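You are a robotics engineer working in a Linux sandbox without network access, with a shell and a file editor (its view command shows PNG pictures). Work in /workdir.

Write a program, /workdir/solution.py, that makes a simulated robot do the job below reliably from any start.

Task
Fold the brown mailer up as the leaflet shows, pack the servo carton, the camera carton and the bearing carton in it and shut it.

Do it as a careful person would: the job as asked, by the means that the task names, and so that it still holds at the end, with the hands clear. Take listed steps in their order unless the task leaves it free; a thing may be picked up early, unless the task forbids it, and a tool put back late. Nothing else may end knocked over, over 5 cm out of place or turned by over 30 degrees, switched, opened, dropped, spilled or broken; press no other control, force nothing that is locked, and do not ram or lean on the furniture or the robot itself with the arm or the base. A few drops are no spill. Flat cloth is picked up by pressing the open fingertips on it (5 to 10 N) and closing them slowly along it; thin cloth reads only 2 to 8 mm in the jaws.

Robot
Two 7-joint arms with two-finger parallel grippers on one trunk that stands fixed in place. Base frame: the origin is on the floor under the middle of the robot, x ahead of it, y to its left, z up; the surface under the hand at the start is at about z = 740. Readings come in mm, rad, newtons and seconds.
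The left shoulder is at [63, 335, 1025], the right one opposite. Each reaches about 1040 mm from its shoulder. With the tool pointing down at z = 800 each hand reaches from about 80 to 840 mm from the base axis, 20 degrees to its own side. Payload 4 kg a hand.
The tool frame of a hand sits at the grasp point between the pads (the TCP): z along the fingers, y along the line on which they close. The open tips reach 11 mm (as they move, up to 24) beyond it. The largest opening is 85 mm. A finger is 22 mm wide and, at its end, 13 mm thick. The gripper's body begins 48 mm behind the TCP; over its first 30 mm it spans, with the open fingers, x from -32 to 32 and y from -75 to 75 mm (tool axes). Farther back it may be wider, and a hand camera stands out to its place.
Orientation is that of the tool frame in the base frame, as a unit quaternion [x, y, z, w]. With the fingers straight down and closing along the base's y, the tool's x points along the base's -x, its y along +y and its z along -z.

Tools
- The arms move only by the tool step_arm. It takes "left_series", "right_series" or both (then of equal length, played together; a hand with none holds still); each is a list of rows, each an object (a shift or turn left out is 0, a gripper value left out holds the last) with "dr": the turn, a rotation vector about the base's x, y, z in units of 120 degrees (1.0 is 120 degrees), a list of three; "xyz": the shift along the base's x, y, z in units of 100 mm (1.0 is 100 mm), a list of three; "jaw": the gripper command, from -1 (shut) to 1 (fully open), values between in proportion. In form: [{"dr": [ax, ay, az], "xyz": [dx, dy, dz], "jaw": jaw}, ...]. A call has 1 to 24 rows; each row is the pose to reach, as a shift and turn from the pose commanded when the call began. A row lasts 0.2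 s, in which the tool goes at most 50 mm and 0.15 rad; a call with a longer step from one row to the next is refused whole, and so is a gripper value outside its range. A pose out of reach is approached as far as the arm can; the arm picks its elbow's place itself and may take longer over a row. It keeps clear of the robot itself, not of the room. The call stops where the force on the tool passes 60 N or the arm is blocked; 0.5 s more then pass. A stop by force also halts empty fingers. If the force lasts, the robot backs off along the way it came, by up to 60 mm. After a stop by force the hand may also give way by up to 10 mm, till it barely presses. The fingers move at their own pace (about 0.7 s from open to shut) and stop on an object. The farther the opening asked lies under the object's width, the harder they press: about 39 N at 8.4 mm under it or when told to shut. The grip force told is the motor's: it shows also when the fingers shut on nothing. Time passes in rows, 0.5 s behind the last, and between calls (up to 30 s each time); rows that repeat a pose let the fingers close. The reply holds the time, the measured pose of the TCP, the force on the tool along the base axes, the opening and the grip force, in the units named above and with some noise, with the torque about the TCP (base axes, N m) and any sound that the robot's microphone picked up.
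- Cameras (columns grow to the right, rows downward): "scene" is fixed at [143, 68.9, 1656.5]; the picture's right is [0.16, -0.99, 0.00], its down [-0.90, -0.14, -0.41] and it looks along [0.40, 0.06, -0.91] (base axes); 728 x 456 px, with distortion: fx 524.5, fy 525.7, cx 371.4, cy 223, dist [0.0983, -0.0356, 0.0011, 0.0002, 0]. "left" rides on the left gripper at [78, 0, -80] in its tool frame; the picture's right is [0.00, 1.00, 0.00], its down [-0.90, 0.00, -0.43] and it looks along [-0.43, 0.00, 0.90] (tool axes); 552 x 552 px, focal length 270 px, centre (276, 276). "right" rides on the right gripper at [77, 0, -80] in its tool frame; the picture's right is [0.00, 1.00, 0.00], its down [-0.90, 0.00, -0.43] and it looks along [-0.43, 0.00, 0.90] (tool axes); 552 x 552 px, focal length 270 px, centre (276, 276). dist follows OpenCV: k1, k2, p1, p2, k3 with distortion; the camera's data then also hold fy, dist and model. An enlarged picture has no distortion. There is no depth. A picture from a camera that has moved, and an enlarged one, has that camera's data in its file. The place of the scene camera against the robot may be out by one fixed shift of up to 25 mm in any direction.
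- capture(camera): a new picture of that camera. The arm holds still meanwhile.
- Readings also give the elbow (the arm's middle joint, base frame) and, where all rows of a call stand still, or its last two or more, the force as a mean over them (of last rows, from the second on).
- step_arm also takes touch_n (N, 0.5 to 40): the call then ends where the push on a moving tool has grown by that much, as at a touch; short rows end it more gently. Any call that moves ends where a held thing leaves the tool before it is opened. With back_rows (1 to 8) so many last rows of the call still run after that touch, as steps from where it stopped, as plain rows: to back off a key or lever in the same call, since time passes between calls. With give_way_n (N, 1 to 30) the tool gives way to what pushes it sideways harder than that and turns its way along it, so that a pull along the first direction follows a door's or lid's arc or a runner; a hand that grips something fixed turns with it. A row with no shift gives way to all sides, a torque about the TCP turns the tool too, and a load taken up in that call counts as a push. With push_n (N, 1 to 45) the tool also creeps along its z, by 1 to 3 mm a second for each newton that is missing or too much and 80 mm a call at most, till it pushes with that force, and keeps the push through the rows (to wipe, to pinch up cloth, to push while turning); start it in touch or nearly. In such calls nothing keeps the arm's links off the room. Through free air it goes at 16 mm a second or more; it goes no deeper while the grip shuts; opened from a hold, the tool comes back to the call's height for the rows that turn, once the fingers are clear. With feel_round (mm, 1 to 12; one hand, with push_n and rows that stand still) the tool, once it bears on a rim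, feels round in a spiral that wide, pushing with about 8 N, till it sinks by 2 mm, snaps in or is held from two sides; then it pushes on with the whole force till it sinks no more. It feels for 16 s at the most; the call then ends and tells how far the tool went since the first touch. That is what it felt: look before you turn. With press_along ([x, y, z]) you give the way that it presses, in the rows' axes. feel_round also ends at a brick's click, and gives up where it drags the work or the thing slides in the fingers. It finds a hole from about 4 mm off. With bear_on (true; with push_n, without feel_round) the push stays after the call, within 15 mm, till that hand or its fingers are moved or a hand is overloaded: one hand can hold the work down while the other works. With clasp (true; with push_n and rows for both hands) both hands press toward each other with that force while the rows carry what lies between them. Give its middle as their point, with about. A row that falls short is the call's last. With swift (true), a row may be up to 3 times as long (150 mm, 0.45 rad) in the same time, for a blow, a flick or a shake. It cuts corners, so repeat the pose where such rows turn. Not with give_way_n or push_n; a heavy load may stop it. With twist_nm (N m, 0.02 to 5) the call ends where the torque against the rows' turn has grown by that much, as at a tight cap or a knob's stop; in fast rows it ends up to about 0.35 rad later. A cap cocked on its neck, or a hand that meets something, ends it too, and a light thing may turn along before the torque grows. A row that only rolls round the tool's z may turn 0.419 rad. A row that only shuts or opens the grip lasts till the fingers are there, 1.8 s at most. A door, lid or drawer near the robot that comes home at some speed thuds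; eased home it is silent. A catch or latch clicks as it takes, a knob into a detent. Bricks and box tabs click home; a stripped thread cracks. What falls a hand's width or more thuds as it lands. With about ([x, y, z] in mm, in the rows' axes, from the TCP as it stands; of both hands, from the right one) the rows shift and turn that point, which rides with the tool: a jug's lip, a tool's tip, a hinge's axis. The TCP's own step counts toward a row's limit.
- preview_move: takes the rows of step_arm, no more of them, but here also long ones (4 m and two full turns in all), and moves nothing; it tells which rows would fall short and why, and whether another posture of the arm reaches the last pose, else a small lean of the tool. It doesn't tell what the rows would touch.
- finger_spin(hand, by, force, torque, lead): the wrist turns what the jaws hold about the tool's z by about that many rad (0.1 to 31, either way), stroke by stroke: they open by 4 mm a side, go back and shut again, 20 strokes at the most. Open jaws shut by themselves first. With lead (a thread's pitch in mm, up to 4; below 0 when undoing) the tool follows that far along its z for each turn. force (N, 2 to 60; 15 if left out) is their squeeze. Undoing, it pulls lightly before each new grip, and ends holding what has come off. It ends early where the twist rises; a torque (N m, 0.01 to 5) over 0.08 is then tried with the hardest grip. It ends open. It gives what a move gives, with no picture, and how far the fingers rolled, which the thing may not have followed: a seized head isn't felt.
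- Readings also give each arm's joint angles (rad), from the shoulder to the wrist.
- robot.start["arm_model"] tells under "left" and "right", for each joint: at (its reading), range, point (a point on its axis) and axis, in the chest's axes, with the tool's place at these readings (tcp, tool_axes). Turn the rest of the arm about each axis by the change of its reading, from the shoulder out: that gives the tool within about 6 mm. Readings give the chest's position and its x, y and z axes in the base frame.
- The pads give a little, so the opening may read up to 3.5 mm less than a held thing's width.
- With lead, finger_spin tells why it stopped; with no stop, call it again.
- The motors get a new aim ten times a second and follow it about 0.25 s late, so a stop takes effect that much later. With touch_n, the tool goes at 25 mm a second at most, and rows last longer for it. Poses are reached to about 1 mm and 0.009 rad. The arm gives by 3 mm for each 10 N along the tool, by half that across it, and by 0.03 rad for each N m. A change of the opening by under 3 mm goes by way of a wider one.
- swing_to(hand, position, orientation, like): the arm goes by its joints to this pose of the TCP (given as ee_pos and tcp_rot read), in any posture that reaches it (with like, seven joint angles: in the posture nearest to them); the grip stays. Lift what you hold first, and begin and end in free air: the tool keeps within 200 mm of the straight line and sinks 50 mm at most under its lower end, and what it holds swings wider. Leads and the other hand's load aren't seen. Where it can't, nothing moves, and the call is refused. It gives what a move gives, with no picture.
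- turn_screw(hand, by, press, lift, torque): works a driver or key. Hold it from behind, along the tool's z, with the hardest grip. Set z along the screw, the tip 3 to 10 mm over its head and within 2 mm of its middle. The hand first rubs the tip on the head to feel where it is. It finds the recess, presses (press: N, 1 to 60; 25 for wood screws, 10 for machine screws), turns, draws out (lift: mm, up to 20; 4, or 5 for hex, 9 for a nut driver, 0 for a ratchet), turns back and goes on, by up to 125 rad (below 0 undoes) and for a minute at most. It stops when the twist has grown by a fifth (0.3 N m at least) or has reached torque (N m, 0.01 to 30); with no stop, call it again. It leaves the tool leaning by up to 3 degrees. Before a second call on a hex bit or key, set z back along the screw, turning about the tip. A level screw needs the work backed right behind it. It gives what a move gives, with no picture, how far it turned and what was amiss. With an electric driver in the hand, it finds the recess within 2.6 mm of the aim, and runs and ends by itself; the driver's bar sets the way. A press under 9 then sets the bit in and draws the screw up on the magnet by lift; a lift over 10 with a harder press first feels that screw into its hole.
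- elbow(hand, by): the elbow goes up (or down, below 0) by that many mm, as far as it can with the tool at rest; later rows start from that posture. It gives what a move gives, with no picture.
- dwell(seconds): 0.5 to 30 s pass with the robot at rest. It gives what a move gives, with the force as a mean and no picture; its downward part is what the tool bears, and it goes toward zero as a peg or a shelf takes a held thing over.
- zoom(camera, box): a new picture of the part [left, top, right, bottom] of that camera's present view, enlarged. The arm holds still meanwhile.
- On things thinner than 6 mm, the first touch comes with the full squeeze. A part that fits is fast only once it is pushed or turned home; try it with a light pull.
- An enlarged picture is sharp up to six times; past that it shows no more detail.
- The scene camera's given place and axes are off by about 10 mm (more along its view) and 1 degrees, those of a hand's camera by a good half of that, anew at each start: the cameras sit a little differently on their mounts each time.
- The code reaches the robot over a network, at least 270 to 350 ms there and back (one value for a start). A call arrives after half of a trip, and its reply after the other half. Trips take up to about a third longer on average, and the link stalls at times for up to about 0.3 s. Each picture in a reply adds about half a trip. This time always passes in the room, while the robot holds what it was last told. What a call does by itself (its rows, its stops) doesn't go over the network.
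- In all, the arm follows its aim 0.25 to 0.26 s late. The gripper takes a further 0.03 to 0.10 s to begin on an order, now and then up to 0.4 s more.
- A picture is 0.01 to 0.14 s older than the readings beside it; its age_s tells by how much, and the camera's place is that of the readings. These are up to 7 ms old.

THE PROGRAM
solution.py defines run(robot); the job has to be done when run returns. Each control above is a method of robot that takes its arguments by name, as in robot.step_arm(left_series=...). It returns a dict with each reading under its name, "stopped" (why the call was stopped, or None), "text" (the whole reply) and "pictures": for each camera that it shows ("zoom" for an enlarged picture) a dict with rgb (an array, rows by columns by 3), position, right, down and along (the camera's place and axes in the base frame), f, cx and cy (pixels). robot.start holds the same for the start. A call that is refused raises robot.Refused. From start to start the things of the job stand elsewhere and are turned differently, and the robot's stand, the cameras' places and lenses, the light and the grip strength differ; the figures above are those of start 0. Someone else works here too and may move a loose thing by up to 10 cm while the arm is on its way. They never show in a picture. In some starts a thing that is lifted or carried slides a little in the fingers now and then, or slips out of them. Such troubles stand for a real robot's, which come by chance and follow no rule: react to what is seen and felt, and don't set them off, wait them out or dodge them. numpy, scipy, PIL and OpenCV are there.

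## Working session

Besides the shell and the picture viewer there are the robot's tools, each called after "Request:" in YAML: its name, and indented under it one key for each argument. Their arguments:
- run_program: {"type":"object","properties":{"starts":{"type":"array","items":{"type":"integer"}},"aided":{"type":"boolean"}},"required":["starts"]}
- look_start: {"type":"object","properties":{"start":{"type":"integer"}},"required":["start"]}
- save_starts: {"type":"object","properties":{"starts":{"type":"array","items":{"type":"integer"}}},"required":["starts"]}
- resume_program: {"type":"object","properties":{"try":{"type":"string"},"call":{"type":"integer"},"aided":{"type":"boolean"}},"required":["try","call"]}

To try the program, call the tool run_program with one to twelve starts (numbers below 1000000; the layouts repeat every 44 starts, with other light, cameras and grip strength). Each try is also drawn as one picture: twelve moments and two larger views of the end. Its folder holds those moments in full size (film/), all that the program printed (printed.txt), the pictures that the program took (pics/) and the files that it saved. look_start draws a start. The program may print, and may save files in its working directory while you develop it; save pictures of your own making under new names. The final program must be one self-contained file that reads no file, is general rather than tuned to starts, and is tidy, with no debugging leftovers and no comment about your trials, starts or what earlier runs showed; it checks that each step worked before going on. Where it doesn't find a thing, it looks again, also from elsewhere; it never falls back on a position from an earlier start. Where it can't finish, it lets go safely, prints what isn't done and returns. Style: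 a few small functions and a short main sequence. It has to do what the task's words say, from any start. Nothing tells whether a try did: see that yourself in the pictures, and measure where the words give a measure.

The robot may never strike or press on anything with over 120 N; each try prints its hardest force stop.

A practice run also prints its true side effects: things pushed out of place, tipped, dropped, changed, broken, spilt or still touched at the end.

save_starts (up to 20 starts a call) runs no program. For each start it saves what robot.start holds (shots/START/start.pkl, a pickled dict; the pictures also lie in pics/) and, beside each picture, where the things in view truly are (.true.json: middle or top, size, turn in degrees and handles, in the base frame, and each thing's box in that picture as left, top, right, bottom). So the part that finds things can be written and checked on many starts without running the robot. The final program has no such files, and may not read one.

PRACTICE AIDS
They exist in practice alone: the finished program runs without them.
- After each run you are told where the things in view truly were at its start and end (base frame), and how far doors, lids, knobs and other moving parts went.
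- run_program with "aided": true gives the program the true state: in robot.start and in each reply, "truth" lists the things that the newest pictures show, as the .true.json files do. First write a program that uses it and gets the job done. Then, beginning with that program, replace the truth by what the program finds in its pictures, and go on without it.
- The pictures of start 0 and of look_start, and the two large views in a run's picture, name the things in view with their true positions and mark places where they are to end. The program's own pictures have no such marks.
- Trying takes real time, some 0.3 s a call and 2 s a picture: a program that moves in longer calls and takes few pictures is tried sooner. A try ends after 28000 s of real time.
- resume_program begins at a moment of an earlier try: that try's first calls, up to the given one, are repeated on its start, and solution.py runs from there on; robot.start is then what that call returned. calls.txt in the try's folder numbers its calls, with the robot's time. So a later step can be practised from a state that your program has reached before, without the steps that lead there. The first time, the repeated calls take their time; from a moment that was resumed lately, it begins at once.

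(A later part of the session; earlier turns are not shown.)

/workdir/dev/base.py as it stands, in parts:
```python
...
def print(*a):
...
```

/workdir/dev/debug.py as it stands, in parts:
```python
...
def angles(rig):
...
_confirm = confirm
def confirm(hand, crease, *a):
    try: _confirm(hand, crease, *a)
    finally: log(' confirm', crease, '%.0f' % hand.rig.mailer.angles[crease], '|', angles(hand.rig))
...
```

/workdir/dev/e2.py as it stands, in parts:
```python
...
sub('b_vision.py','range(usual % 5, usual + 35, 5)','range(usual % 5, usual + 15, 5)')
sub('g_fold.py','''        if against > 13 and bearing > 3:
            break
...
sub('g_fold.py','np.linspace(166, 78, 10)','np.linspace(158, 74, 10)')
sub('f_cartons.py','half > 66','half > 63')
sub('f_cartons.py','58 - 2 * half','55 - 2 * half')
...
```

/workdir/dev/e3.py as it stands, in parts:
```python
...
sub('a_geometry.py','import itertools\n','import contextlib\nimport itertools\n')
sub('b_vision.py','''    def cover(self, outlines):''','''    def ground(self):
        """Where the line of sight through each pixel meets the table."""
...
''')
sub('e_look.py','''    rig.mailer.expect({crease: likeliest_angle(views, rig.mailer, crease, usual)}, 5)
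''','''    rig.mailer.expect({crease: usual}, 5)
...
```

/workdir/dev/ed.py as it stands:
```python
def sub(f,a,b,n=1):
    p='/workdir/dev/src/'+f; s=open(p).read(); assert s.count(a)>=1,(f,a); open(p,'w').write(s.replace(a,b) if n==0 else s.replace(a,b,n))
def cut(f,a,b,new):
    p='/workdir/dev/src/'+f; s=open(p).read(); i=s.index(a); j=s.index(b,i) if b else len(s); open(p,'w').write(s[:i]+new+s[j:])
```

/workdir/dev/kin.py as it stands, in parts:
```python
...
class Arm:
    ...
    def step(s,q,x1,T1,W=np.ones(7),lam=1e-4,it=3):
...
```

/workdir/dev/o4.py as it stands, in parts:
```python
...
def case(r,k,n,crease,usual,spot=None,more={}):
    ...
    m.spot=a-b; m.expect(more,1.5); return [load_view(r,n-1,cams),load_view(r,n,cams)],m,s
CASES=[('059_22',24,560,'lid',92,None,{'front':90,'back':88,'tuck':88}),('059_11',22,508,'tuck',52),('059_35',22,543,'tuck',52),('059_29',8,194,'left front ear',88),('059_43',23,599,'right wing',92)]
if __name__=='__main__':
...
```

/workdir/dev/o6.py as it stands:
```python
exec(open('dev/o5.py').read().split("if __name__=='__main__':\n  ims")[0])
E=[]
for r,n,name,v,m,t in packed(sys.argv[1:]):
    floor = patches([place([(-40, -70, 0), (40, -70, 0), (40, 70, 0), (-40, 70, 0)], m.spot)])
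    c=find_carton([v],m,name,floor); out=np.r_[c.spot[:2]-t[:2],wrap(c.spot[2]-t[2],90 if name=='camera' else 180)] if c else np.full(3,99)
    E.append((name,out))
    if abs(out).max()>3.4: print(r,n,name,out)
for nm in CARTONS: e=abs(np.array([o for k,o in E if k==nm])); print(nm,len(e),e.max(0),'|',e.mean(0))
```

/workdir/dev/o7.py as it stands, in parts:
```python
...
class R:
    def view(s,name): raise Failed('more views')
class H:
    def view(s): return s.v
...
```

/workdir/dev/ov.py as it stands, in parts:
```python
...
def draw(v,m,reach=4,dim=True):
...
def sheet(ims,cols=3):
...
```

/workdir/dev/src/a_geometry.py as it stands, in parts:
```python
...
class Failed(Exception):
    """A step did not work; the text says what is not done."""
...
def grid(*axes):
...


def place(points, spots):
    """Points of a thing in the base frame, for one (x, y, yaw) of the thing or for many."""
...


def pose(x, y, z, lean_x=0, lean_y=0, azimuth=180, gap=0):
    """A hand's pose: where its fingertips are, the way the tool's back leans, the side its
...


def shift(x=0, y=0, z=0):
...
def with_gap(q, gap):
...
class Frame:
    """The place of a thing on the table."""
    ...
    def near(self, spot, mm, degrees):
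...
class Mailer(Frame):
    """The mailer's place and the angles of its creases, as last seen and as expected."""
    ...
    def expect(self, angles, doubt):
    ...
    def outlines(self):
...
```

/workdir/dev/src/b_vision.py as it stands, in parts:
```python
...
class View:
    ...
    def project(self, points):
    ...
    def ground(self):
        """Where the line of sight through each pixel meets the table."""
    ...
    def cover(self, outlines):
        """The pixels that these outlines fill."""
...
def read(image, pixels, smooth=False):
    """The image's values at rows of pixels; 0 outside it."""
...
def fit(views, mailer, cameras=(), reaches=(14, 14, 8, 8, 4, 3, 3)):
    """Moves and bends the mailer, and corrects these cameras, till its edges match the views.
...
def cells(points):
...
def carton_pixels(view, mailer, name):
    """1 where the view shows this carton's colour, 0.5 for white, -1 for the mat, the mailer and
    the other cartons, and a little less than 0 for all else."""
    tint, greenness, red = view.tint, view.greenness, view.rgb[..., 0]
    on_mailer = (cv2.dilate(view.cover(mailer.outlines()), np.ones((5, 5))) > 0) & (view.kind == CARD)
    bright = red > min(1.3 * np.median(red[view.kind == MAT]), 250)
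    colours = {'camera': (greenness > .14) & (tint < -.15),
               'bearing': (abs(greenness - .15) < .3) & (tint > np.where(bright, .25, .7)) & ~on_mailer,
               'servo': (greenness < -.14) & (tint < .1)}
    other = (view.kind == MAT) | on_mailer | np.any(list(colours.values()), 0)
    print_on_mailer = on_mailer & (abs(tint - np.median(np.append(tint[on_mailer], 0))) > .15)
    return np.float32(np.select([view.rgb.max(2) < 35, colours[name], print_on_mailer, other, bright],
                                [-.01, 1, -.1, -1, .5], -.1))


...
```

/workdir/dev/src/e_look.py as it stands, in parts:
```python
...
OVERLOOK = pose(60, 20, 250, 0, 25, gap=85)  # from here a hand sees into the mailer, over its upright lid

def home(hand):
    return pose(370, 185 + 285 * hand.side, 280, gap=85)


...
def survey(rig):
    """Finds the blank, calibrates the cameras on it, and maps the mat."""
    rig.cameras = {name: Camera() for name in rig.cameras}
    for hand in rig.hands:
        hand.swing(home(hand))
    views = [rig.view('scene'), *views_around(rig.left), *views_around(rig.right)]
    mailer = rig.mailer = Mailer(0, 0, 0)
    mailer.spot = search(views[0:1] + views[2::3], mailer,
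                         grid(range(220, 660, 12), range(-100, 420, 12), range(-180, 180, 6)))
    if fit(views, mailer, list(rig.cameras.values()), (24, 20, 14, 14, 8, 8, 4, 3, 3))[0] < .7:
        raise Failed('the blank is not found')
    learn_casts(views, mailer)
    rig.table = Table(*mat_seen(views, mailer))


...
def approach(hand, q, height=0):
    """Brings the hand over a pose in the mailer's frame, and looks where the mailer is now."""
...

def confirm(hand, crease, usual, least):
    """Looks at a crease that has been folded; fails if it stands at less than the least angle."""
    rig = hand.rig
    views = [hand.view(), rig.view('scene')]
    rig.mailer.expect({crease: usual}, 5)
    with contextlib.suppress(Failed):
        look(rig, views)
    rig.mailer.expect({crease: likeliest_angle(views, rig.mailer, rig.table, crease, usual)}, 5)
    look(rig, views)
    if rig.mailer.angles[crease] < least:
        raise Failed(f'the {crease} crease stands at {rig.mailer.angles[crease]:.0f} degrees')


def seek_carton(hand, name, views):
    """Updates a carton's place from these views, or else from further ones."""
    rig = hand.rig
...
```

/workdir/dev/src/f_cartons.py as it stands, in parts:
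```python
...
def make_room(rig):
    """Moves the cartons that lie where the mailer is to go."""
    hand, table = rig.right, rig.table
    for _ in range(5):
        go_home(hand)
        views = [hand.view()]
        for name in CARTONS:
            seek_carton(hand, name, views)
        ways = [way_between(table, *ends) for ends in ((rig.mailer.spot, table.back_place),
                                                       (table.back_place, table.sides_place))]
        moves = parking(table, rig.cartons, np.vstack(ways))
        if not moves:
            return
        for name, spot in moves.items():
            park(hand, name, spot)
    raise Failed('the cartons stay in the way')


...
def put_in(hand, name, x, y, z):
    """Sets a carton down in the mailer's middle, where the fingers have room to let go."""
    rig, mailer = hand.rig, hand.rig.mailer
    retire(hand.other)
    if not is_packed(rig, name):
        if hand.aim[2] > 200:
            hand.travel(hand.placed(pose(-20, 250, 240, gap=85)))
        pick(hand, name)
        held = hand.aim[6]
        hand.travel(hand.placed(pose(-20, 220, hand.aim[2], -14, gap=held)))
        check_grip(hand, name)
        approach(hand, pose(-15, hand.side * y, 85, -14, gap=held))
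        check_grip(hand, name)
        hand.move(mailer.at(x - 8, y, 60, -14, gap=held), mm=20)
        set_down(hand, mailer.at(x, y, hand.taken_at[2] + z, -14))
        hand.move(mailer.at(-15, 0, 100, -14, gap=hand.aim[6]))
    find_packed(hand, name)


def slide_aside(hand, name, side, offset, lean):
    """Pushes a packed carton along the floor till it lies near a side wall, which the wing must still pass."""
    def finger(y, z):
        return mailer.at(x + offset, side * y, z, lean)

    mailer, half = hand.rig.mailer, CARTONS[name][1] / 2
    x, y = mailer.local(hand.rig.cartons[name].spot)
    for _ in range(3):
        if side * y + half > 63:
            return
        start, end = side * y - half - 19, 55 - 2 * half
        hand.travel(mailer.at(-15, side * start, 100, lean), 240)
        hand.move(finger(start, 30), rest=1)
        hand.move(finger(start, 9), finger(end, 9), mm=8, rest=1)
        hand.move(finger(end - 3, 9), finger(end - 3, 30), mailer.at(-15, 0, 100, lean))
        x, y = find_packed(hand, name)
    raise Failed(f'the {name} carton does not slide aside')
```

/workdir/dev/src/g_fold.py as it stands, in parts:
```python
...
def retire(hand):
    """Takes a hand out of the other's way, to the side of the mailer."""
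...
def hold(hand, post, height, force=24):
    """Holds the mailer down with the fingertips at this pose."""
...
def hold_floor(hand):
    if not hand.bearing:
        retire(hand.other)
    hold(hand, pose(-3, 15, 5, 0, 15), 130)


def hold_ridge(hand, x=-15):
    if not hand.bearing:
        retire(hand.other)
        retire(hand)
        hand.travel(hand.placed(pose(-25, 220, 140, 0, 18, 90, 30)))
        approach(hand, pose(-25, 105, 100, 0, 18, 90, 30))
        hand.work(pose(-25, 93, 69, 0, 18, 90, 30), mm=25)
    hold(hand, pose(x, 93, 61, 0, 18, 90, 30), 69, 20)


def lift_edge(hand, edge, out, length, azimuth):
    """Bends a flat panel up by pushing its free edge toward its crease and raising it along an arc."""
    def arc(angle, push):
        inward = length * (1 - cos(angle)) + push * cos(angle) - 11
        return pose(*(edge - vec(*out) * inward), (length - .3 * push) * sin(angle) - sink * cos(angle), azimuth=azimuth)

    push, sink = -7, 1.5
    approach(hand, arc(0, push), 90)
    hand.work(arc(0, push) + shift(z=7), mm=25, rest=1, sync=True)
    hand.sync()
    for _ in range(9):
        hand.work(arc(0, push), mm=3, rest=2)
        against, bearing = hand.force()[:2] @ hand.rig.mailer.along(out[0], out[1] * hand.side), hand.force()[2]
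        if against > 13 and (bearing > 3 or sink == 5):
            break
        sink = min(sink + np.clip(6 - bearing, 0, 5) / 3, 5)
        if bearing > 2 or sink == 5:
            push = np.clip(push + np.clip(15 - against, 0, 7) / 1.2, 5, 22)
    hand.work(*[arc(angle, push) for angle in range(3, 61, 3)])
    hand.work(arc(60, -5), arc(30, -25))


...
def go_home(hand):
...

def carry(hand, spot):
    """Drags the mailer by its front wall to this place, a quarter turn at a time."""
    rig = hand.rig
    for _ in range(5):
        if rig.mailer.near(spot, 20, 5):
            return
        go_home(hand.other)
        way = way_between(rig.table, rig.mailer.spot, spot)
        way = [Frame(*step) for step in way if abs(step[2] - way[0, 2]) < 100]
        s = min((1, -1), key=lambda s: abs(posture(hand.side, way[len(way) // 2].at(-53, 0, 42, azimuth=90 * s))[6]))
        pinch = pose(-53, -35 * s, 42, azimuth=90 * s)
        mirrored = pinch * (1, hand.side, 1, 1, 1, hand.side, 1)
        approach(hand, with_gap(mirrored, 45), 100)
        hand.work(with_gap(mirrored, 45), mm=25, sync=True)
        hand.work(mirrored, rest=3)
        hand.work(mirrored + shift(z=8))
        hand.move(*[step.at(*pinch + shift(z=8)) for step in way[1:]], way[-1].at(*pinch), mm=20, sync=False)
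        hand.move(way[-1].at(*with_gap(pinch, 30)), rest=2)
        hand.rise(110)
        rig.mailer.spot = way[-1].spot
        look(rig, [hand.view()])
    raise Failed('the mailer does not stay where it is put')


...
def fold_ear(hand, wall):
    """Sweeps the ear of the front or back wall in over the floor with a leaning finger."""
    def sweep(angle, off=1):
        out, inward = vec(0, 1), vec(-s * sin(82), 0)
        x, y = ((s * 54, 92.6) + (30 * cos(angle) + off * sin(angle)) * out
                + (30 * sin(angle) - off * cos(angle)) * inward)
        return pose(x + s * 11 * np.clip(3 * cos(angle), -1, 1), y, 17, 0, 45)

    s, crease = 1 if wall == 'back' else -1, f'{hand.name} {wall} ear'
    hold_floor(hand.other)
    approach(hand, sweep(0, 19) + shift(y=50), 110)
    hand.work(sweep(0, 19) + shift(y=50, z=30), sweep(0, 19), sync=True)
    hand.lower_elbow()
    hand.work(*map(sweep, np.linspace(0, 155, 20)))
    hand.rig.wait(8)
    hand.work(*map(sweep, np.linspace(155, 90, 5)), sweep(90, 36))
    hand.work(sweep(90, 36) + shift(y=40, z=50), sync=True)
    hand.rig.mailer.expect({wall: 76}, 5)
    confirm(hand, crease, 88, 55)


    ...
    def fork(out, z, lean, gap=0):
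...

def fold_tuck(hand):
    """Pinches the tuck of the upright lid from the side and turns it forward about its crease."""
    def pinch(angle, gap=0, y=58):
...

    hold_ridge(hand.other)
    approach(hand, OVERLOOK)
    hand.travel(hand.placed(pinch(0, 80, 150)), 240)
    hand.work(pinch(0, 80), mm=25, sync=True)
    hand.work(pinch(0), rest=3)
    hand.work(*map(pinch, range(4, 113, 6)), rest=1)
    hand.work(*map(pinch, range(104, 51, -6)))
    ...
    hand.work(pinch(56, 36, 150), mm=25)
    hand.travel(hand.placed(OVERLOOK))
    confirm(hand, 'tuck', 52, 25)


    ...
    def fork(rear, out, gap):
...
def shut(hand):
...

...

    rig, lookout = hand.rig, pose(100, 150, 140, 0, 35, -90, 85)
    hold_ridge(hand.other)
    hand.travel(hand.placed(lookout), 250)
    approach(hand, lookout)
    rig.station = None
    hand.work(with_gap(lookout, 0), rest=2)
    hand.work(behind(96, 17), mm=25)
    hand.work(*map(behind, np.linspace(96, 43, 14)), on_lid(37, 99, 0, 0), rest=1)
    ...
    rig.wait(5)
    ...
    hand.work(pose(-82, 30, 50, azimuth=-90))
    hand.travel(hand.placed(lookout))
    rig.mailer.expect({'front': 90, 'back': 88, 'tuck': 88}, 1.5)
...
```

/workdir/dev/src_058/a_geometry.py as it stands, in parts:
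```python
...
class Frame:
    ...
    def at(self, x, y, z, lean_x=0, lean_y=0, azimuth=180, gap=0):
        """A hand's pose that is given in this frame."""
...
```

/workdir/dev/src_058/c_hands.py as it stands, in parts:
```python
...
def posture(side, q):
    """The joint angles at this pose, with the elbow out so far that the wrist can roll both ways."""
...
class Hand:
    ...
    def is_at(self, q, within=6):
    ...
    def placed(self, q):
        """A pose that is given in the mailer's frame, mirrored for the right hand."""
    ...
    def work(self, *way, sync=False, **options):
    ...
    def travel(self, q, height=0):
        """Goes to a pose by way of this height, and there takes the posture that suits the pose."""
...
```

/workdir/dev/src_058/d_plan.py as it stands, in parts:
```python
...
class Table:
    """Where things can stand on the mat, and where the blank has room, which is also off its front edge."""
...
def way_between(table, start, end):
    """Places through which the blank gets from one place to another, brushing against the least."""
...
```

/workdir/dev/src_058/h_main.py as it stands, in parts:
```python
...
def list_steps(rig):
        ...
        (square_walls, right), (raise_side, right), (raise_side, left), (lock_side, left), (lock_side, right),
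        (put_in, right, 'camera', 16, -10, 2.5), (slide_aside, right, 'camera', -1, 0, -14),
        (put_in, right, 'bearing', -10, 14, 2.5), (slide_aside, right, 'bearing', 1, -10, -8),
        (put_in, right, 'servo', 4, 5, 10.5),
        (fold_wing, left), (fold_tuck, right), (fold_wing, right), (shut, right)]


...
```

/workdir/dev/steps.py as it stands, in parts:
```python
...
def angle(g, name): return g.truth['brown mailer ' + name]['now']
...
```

```bash
cd /workdir/dev; cat > e4.py <<'EOF'
from ed import *
cut('b_vision.py','    print_on_mailer = ','    return np.float32(np.select','''    floor = place(grid(range(-40, 41, 5), range(-70, 71, 5), [0]), mailer.spot)
    floor_tint = np.median(read(tint, view.project(floor[None])))
    print_on_mailer = on_mailer & (abs(tint - floor_tint) > .15) & (floor_tint > .2)
''')
EOF
python3 e4.py; cd ..; python3 dev/o6.py 058 059 | sed -E 's/ +/ /g'; cat > dev/o8.py <<'EOF'
exec(open('dev/o4.py').read().split("if __name__=='__main__':\n  ims")[0])
vs,m,s=case(*CASES[4]); tb=Table.__new__(Table); vars(tb).update(s['table']); m.expect({'right wing':92},5); m.angles.update(back=91,lid=16); print(fit(vs,m),m.spot,{k:round(v) for k,v in m.angles.items()})
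sq=np.ones((7,7),np.uint8); ims=[]
for v in vs:
    on=read(tb.support,cells(v.ground()))>15
    core=cv2.erode(v.kind,sq).clip(0,1)*on+cv2.dilate(v.kind,sq).clip(-1,0)
    o=np.array([(core*v.cover(Mailer(*m.spot,m.angles|{'right wing':a}).outlines())).sum() for a in range(2,103,10)]); print((o-o.max()).astype(int))
    m.angles['right wing']=46; ims+=[draw(v,m),np.uint8((core+1)*127)[...,None].repeat(3,2)]
sheet(ims,2)
EOF
python3 dev/o8.py
```

```text
058_14 459 bearing [ 0. 6.5 12. ]
059_43 526 servo [ 2.5 0. -5. ]
camera 17 [2. 1.5 1. ] | [0.8 0.8 0.4]
bearing 16 [ 2. 6.5 12. ] | [0.8 2.2 1.7]
servo 6 [2.5 2.5 5. ] | [1.1 0.8 1.1]
(np.float64(1.0273972602739727), np.float64(0.23203676670090093)) [484.3 191.1  -1.7] {'front': 86, 'back': 90, 'lid': 17, 'tuck': 52, 'left front ear': 90, 'left back ear': 90, 'left wing': 85, 'left outer': 90, 'left ridge': 85, 'left inner': 95, 'right front ear': 88, 'right back ear': 88, 'right wing': 96, 'right outer': 90, 'right ridge': 85, 'right inner': 95}
[-1845 -1528 -1156  -678     0   -17  -232  -562  -467   -49   -12]
[-43 -31 -19 -10   0   0  -2   0   0   0   0]
```

View /workdir/dev/s.png

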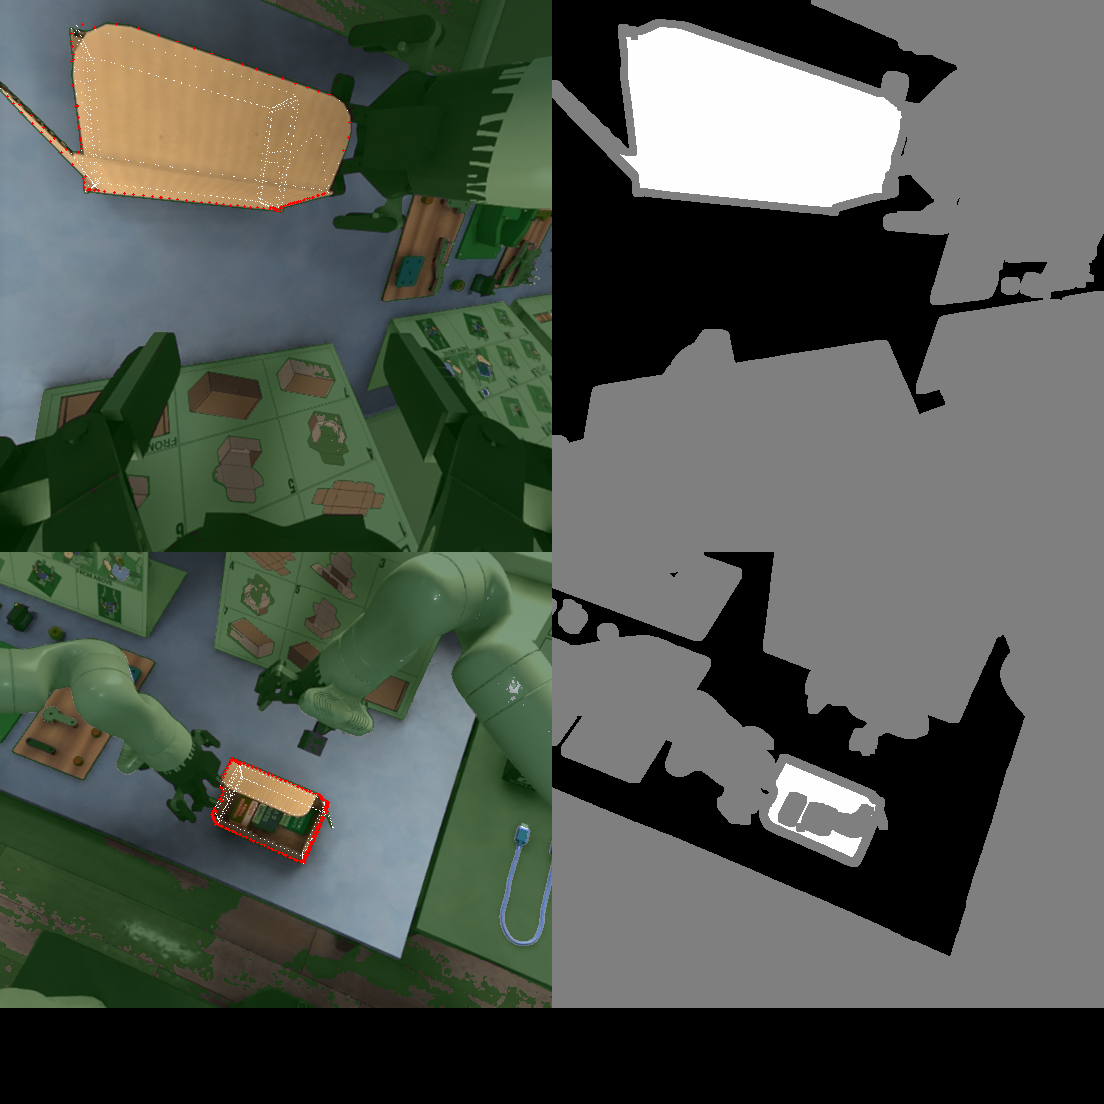

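```bash
cd /workdir/dev; cat > e5.py <<'EOF'
from ed import *
sub('e_look.py','''

def home(hand):''','''LOOKOUT = pose(110, 100, 150, 0, 35, -90)  # from here it sees the mailer's back and side


def home(hand):''')
sub('e_look.py','''def confirm(hand, crease, usual, least):
    """Looks at a crease that has been folded; fails if it stands at less than the least angle."""
    rig = hand.rig
''','''def confirm(hand, crease, usual, least, steady=False):
    """Looks at a crease that has been folded; fails if it stands at less than the least angle.
    With steady, it also fails if the mailer has slid away from the folding finger."""
    rig, before = hand.rig, hand.rig.mailer.spot
''')
sub('e_look.py',''' degrees')

''',''' degrees')
    if steady and not rig.mailer.near(before, 9, 5):
        raise Failed('the mailer has slid away')

''')
sub('g_fold.py','confirm(hand, crease, 88, 55)','confirm(hand, crease, 88, 55, steady=True)')
sub('g_fold.py','hold(hand, pose(-3, 15, 5, 0, 15), 130)','hold(hand, pose(-3, 15, 5, 0, 15), 130, 34)')
cut('g_fold.py','def hold_ridge','def lift_edge','''def hold_ridge(hand):
    def astride(x, y, z):
        return pose(x, y, z, 0, 18, 90, 40)

    if not hand.bearing:
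        retire(hand.other)
        retire(hand)
        hand.travel(hand.placed(astride(-25, 220, 140)))
        approach(hand, astride(-25, 105, 100))
        hand.work(astride(-25, 93, 69), mm=25)
    hold(hand, astride(-15, 93, 61), 69, 30)


''')
sub('g_fold.py','''    for hand in rig.hands:
        go_home(hand)
''','''    clear_hands(rig)
''',0)
sub('g_fold.py','''    go_home(hand)
    go_home(hand.other)
''','''    clear_hands(rig)
''')
cut('g_fold.py','def carry','        mirrored = ','''def clear_hands(rig):
    """Takes both hands home, the one that holds the mailer down last."""
    for hand in sorted(rig.hands, key=lambda hand: hand.bearing):
        go_home(hand)


def carry(hand, spot):
    """Drags the mailer to this place, a quarter turn at a time: by its front wall, or by a locked side."""
    rig = hand.rig
    for _ in range(5):
        if rig.mailer.near(spot, 20, 5):
            return
        clear_hands(rig)
        way = way_between(rig.table, rig.mailer.spot, spot)
        way = [Frame(*step) for step in way if abs(step[2] - way[0, 2]) < 100]
        s = min((1, -1), key=lambda s: abs(posture(hand.side, way[len(way) // 2].at(-53, 0, 42, azimuth=90 * s))[6]))
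        locked = rig.mailer.angles[f'{hand.name} outer'] > 80
        pinch = pose(-28, 84.5 * hand.side, 44, -14) if locked else pose(-53, -35 * s, 42, azimuth=90 * s)
''')
sub('g_fold.py','''def fold_tuck(hand):''','''def look_from_behind(hand):
    hold_ridge(hand.other)
    if not hand.is_at(hand.placed(LOOKOUT)):
        hand.travel(hand.placed(LOOKOUT + shift(y=90)))
    approach(hand, LOOKOUT)


def fold_tuck(hand):''')
sub('g_fold.py','''    hold_ridge(hand.other)
    approach(hand, OVERLOOK)
    hand.travel(hand.placed(pose(20, 200, 140, 0, 60, -90)), 240)
    hand.work(fork(105, 85, 0), fork(105, 38, 0), sync=True)
''','''    look_from_behind(hand)
    hand.travel(hand.placed(fork(105, 70, 0)))
    hand.work(fork(105, 38, 0), sync=True)
''')
sub('g_fold.py','''    hand.travel(hand.placed(OVERLOOK))
    confirm(hand, f'{hand.name} wing', 92, 70)
''','''    hand.work(LOOKOUT + shift(y=70), sync=True)
    hand.travel(hand.placed(LOOKOUT))
    confirm(hand, f'{hand.name} wing', 90, 75, steady=True)
''')
sub('g_fold.py','''    rig, lookout = hand.rig, pose(100, 150, 140, 0, 35, -90, 85)
    hold_ridge(hand.other)
    hand.travel(hand.placed(lookout), 250)
    approach(hand, lookout)
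    rig.station = None
    hand.work(with_gap(lookout, 0), rest=2)
''','''    rig = hand.rig
    look_from_behind(hand)
    rig.station = None
''')
sub('g_fold.py','hand.travel(hand.placed(lookout))','hand.travel(hand.placed(LOOKOUT))')
sub('h_main.py',"'camera', 16, -10, 2.5","'camera', 22, -10, 2.5")
sub('h_main.py',"'bearing', -10, 14, 2.5), (slide_aside, right, 'bearing', 1, -10, -8)","'bearing', -14, 14, 2.5), (slide_aside, right, 'bearing', 1, -5, -8)")
sub('h_main.py',"'servo', 4, 5, 10.5","'servo', 4, 4.5, 10.5")
sub('f_cartons.py','mailer.at(x - 8, y, 60','mailer.at(min(x, 8), y, 60')
sub('f_cartons.py','side * y - half - 19, 55 - 2 * half','side * y - half - 21, 56 - 2 * half')
sub('f_cartons.py','half > 63','half > 65')
EOF
python3 e5.py; sed -i 's/def confirm(hand, crease, \*a):/def confirm(hand, crease, *a, **k):/; s/_confirm(hand, crease, \*a)/_confirm(hand, crease, *a, **k)/' debug.py; cd ..; time python3 dev/sim.py 16:99 0 29 14 43 35 4 2>&1 | tail -20
```

```text
16 put_in | 
17 slide_aside | 
18 put_in | Rj7(2) 11@4 12@14
19 slide_aside | 
20 put_in | Rj7(3) 2@0 7@43 10@35
21 fold_wing | Rj7(3) 13@0 13@14 13@43
22 fold_tuck | Lj7(3) 5@35 9@4 9@29 | Relbow(6) 146@35 149@4 149@29
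23 fold_wing | 
24 shut | 
time 492.0
real	0m7.756s
user	0m14.838s
sys	0m0.079s
```

```bash
cd /workdir; ls; ls dev dev/src; wc -l dev/src/*.py; cat dev/mk
```

```text
__pycache__
dev
pics
runs
shots
solution.py
start0
dev:
J
base.py
blank.png
col.py
debug.py
e1.py
e2.py
e3.py
e4.py
e5.py
e6.py
e7.py
e8.py
e9.py
ed.py
k1.py
k2.py
k3.py
k4.py
k5.py
k6.py
kin.py
lay.py
layouts.pk
leaf.png
lg
lib0.py
lib1.py
mk
o1.py
o2.py
o3.py
o4.py
o5.py
o6.py
o7.py
o8.py
outl.py
ov.py
p
pp.py
rect.png
rect.py
s.png
sheet.py
sheet0.png
sheet1.png
sheet2.png
sheet3.png
sim.pk
sim.py
src
src_054
src_057
src_058
steps.py
steps_050.py
summ.py
t_survey.py
tr.py
util.py
v1.py
v2.py
v3.py
v4.py
v5.py
v6.py
v7.py
v8.py
x_back.py
x_short.py

dev/src:
a_geometry.py
b_vision.py
c_hands.py
d_plan.py
e_look.py
f_cartons.py
g_fold.py
h_main.py
  183 dev/src/a_geometry.py
  264 dev/src/b_vision.py
  221 dev/src/c_hands.py
  116 dev/src/d_plan.py
  100 dev/src/e_look.py
  144 dev/src/f_cartons.py
  343 dev/src/g_fold.py
   70 dev/src/h_main.py
 1441 total
#!/usr/bin/env python3
"""mk final | mk [first[:last]] [from=RUN] [fail=N]"""
import sys,glob,pickle,zlib,base64,os,time
os.chdir('/workdir')
src=''.join(open(f).read() for f in sorted(glob.glob('dev/src/*.py')))
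args=sys.argv[1:]
if args!=['final']:
    o=dict(a.split('=') for a in args if '=' in a); r=([a for a in args if '=' not in a] or ['0:'])[0].split(':')+['']
    first=int(r[0] or 0); resume=None
    if 'from' in o:
        d=glob.glob('runs/'+o['from']+'*')[0]; n,s=pickle.loads(zlib.decompress(open(d+'/state%02d.pk'%first,'rb').read()))
        resume=(n,base64.b64encode(zlib.compress(pickle.dumps(s))).decode()); print('resume',os.path.basename(d),'call',n)
    src+='\nFIRST, LAST, MAXFAIL = %d, %s, %s\nRESUME = %r\n'%(first,r[1] or None,o.get('fail',3),resume)+open('dev/debug.py').read()
    if 'extra' in o: src+=open(o['extra']).read()
open('solution.py','w').write(src); compile(src,'solution.py','exec'); print(len(src.split('\n')),'lines',time.strftime('%H:%M'))
```

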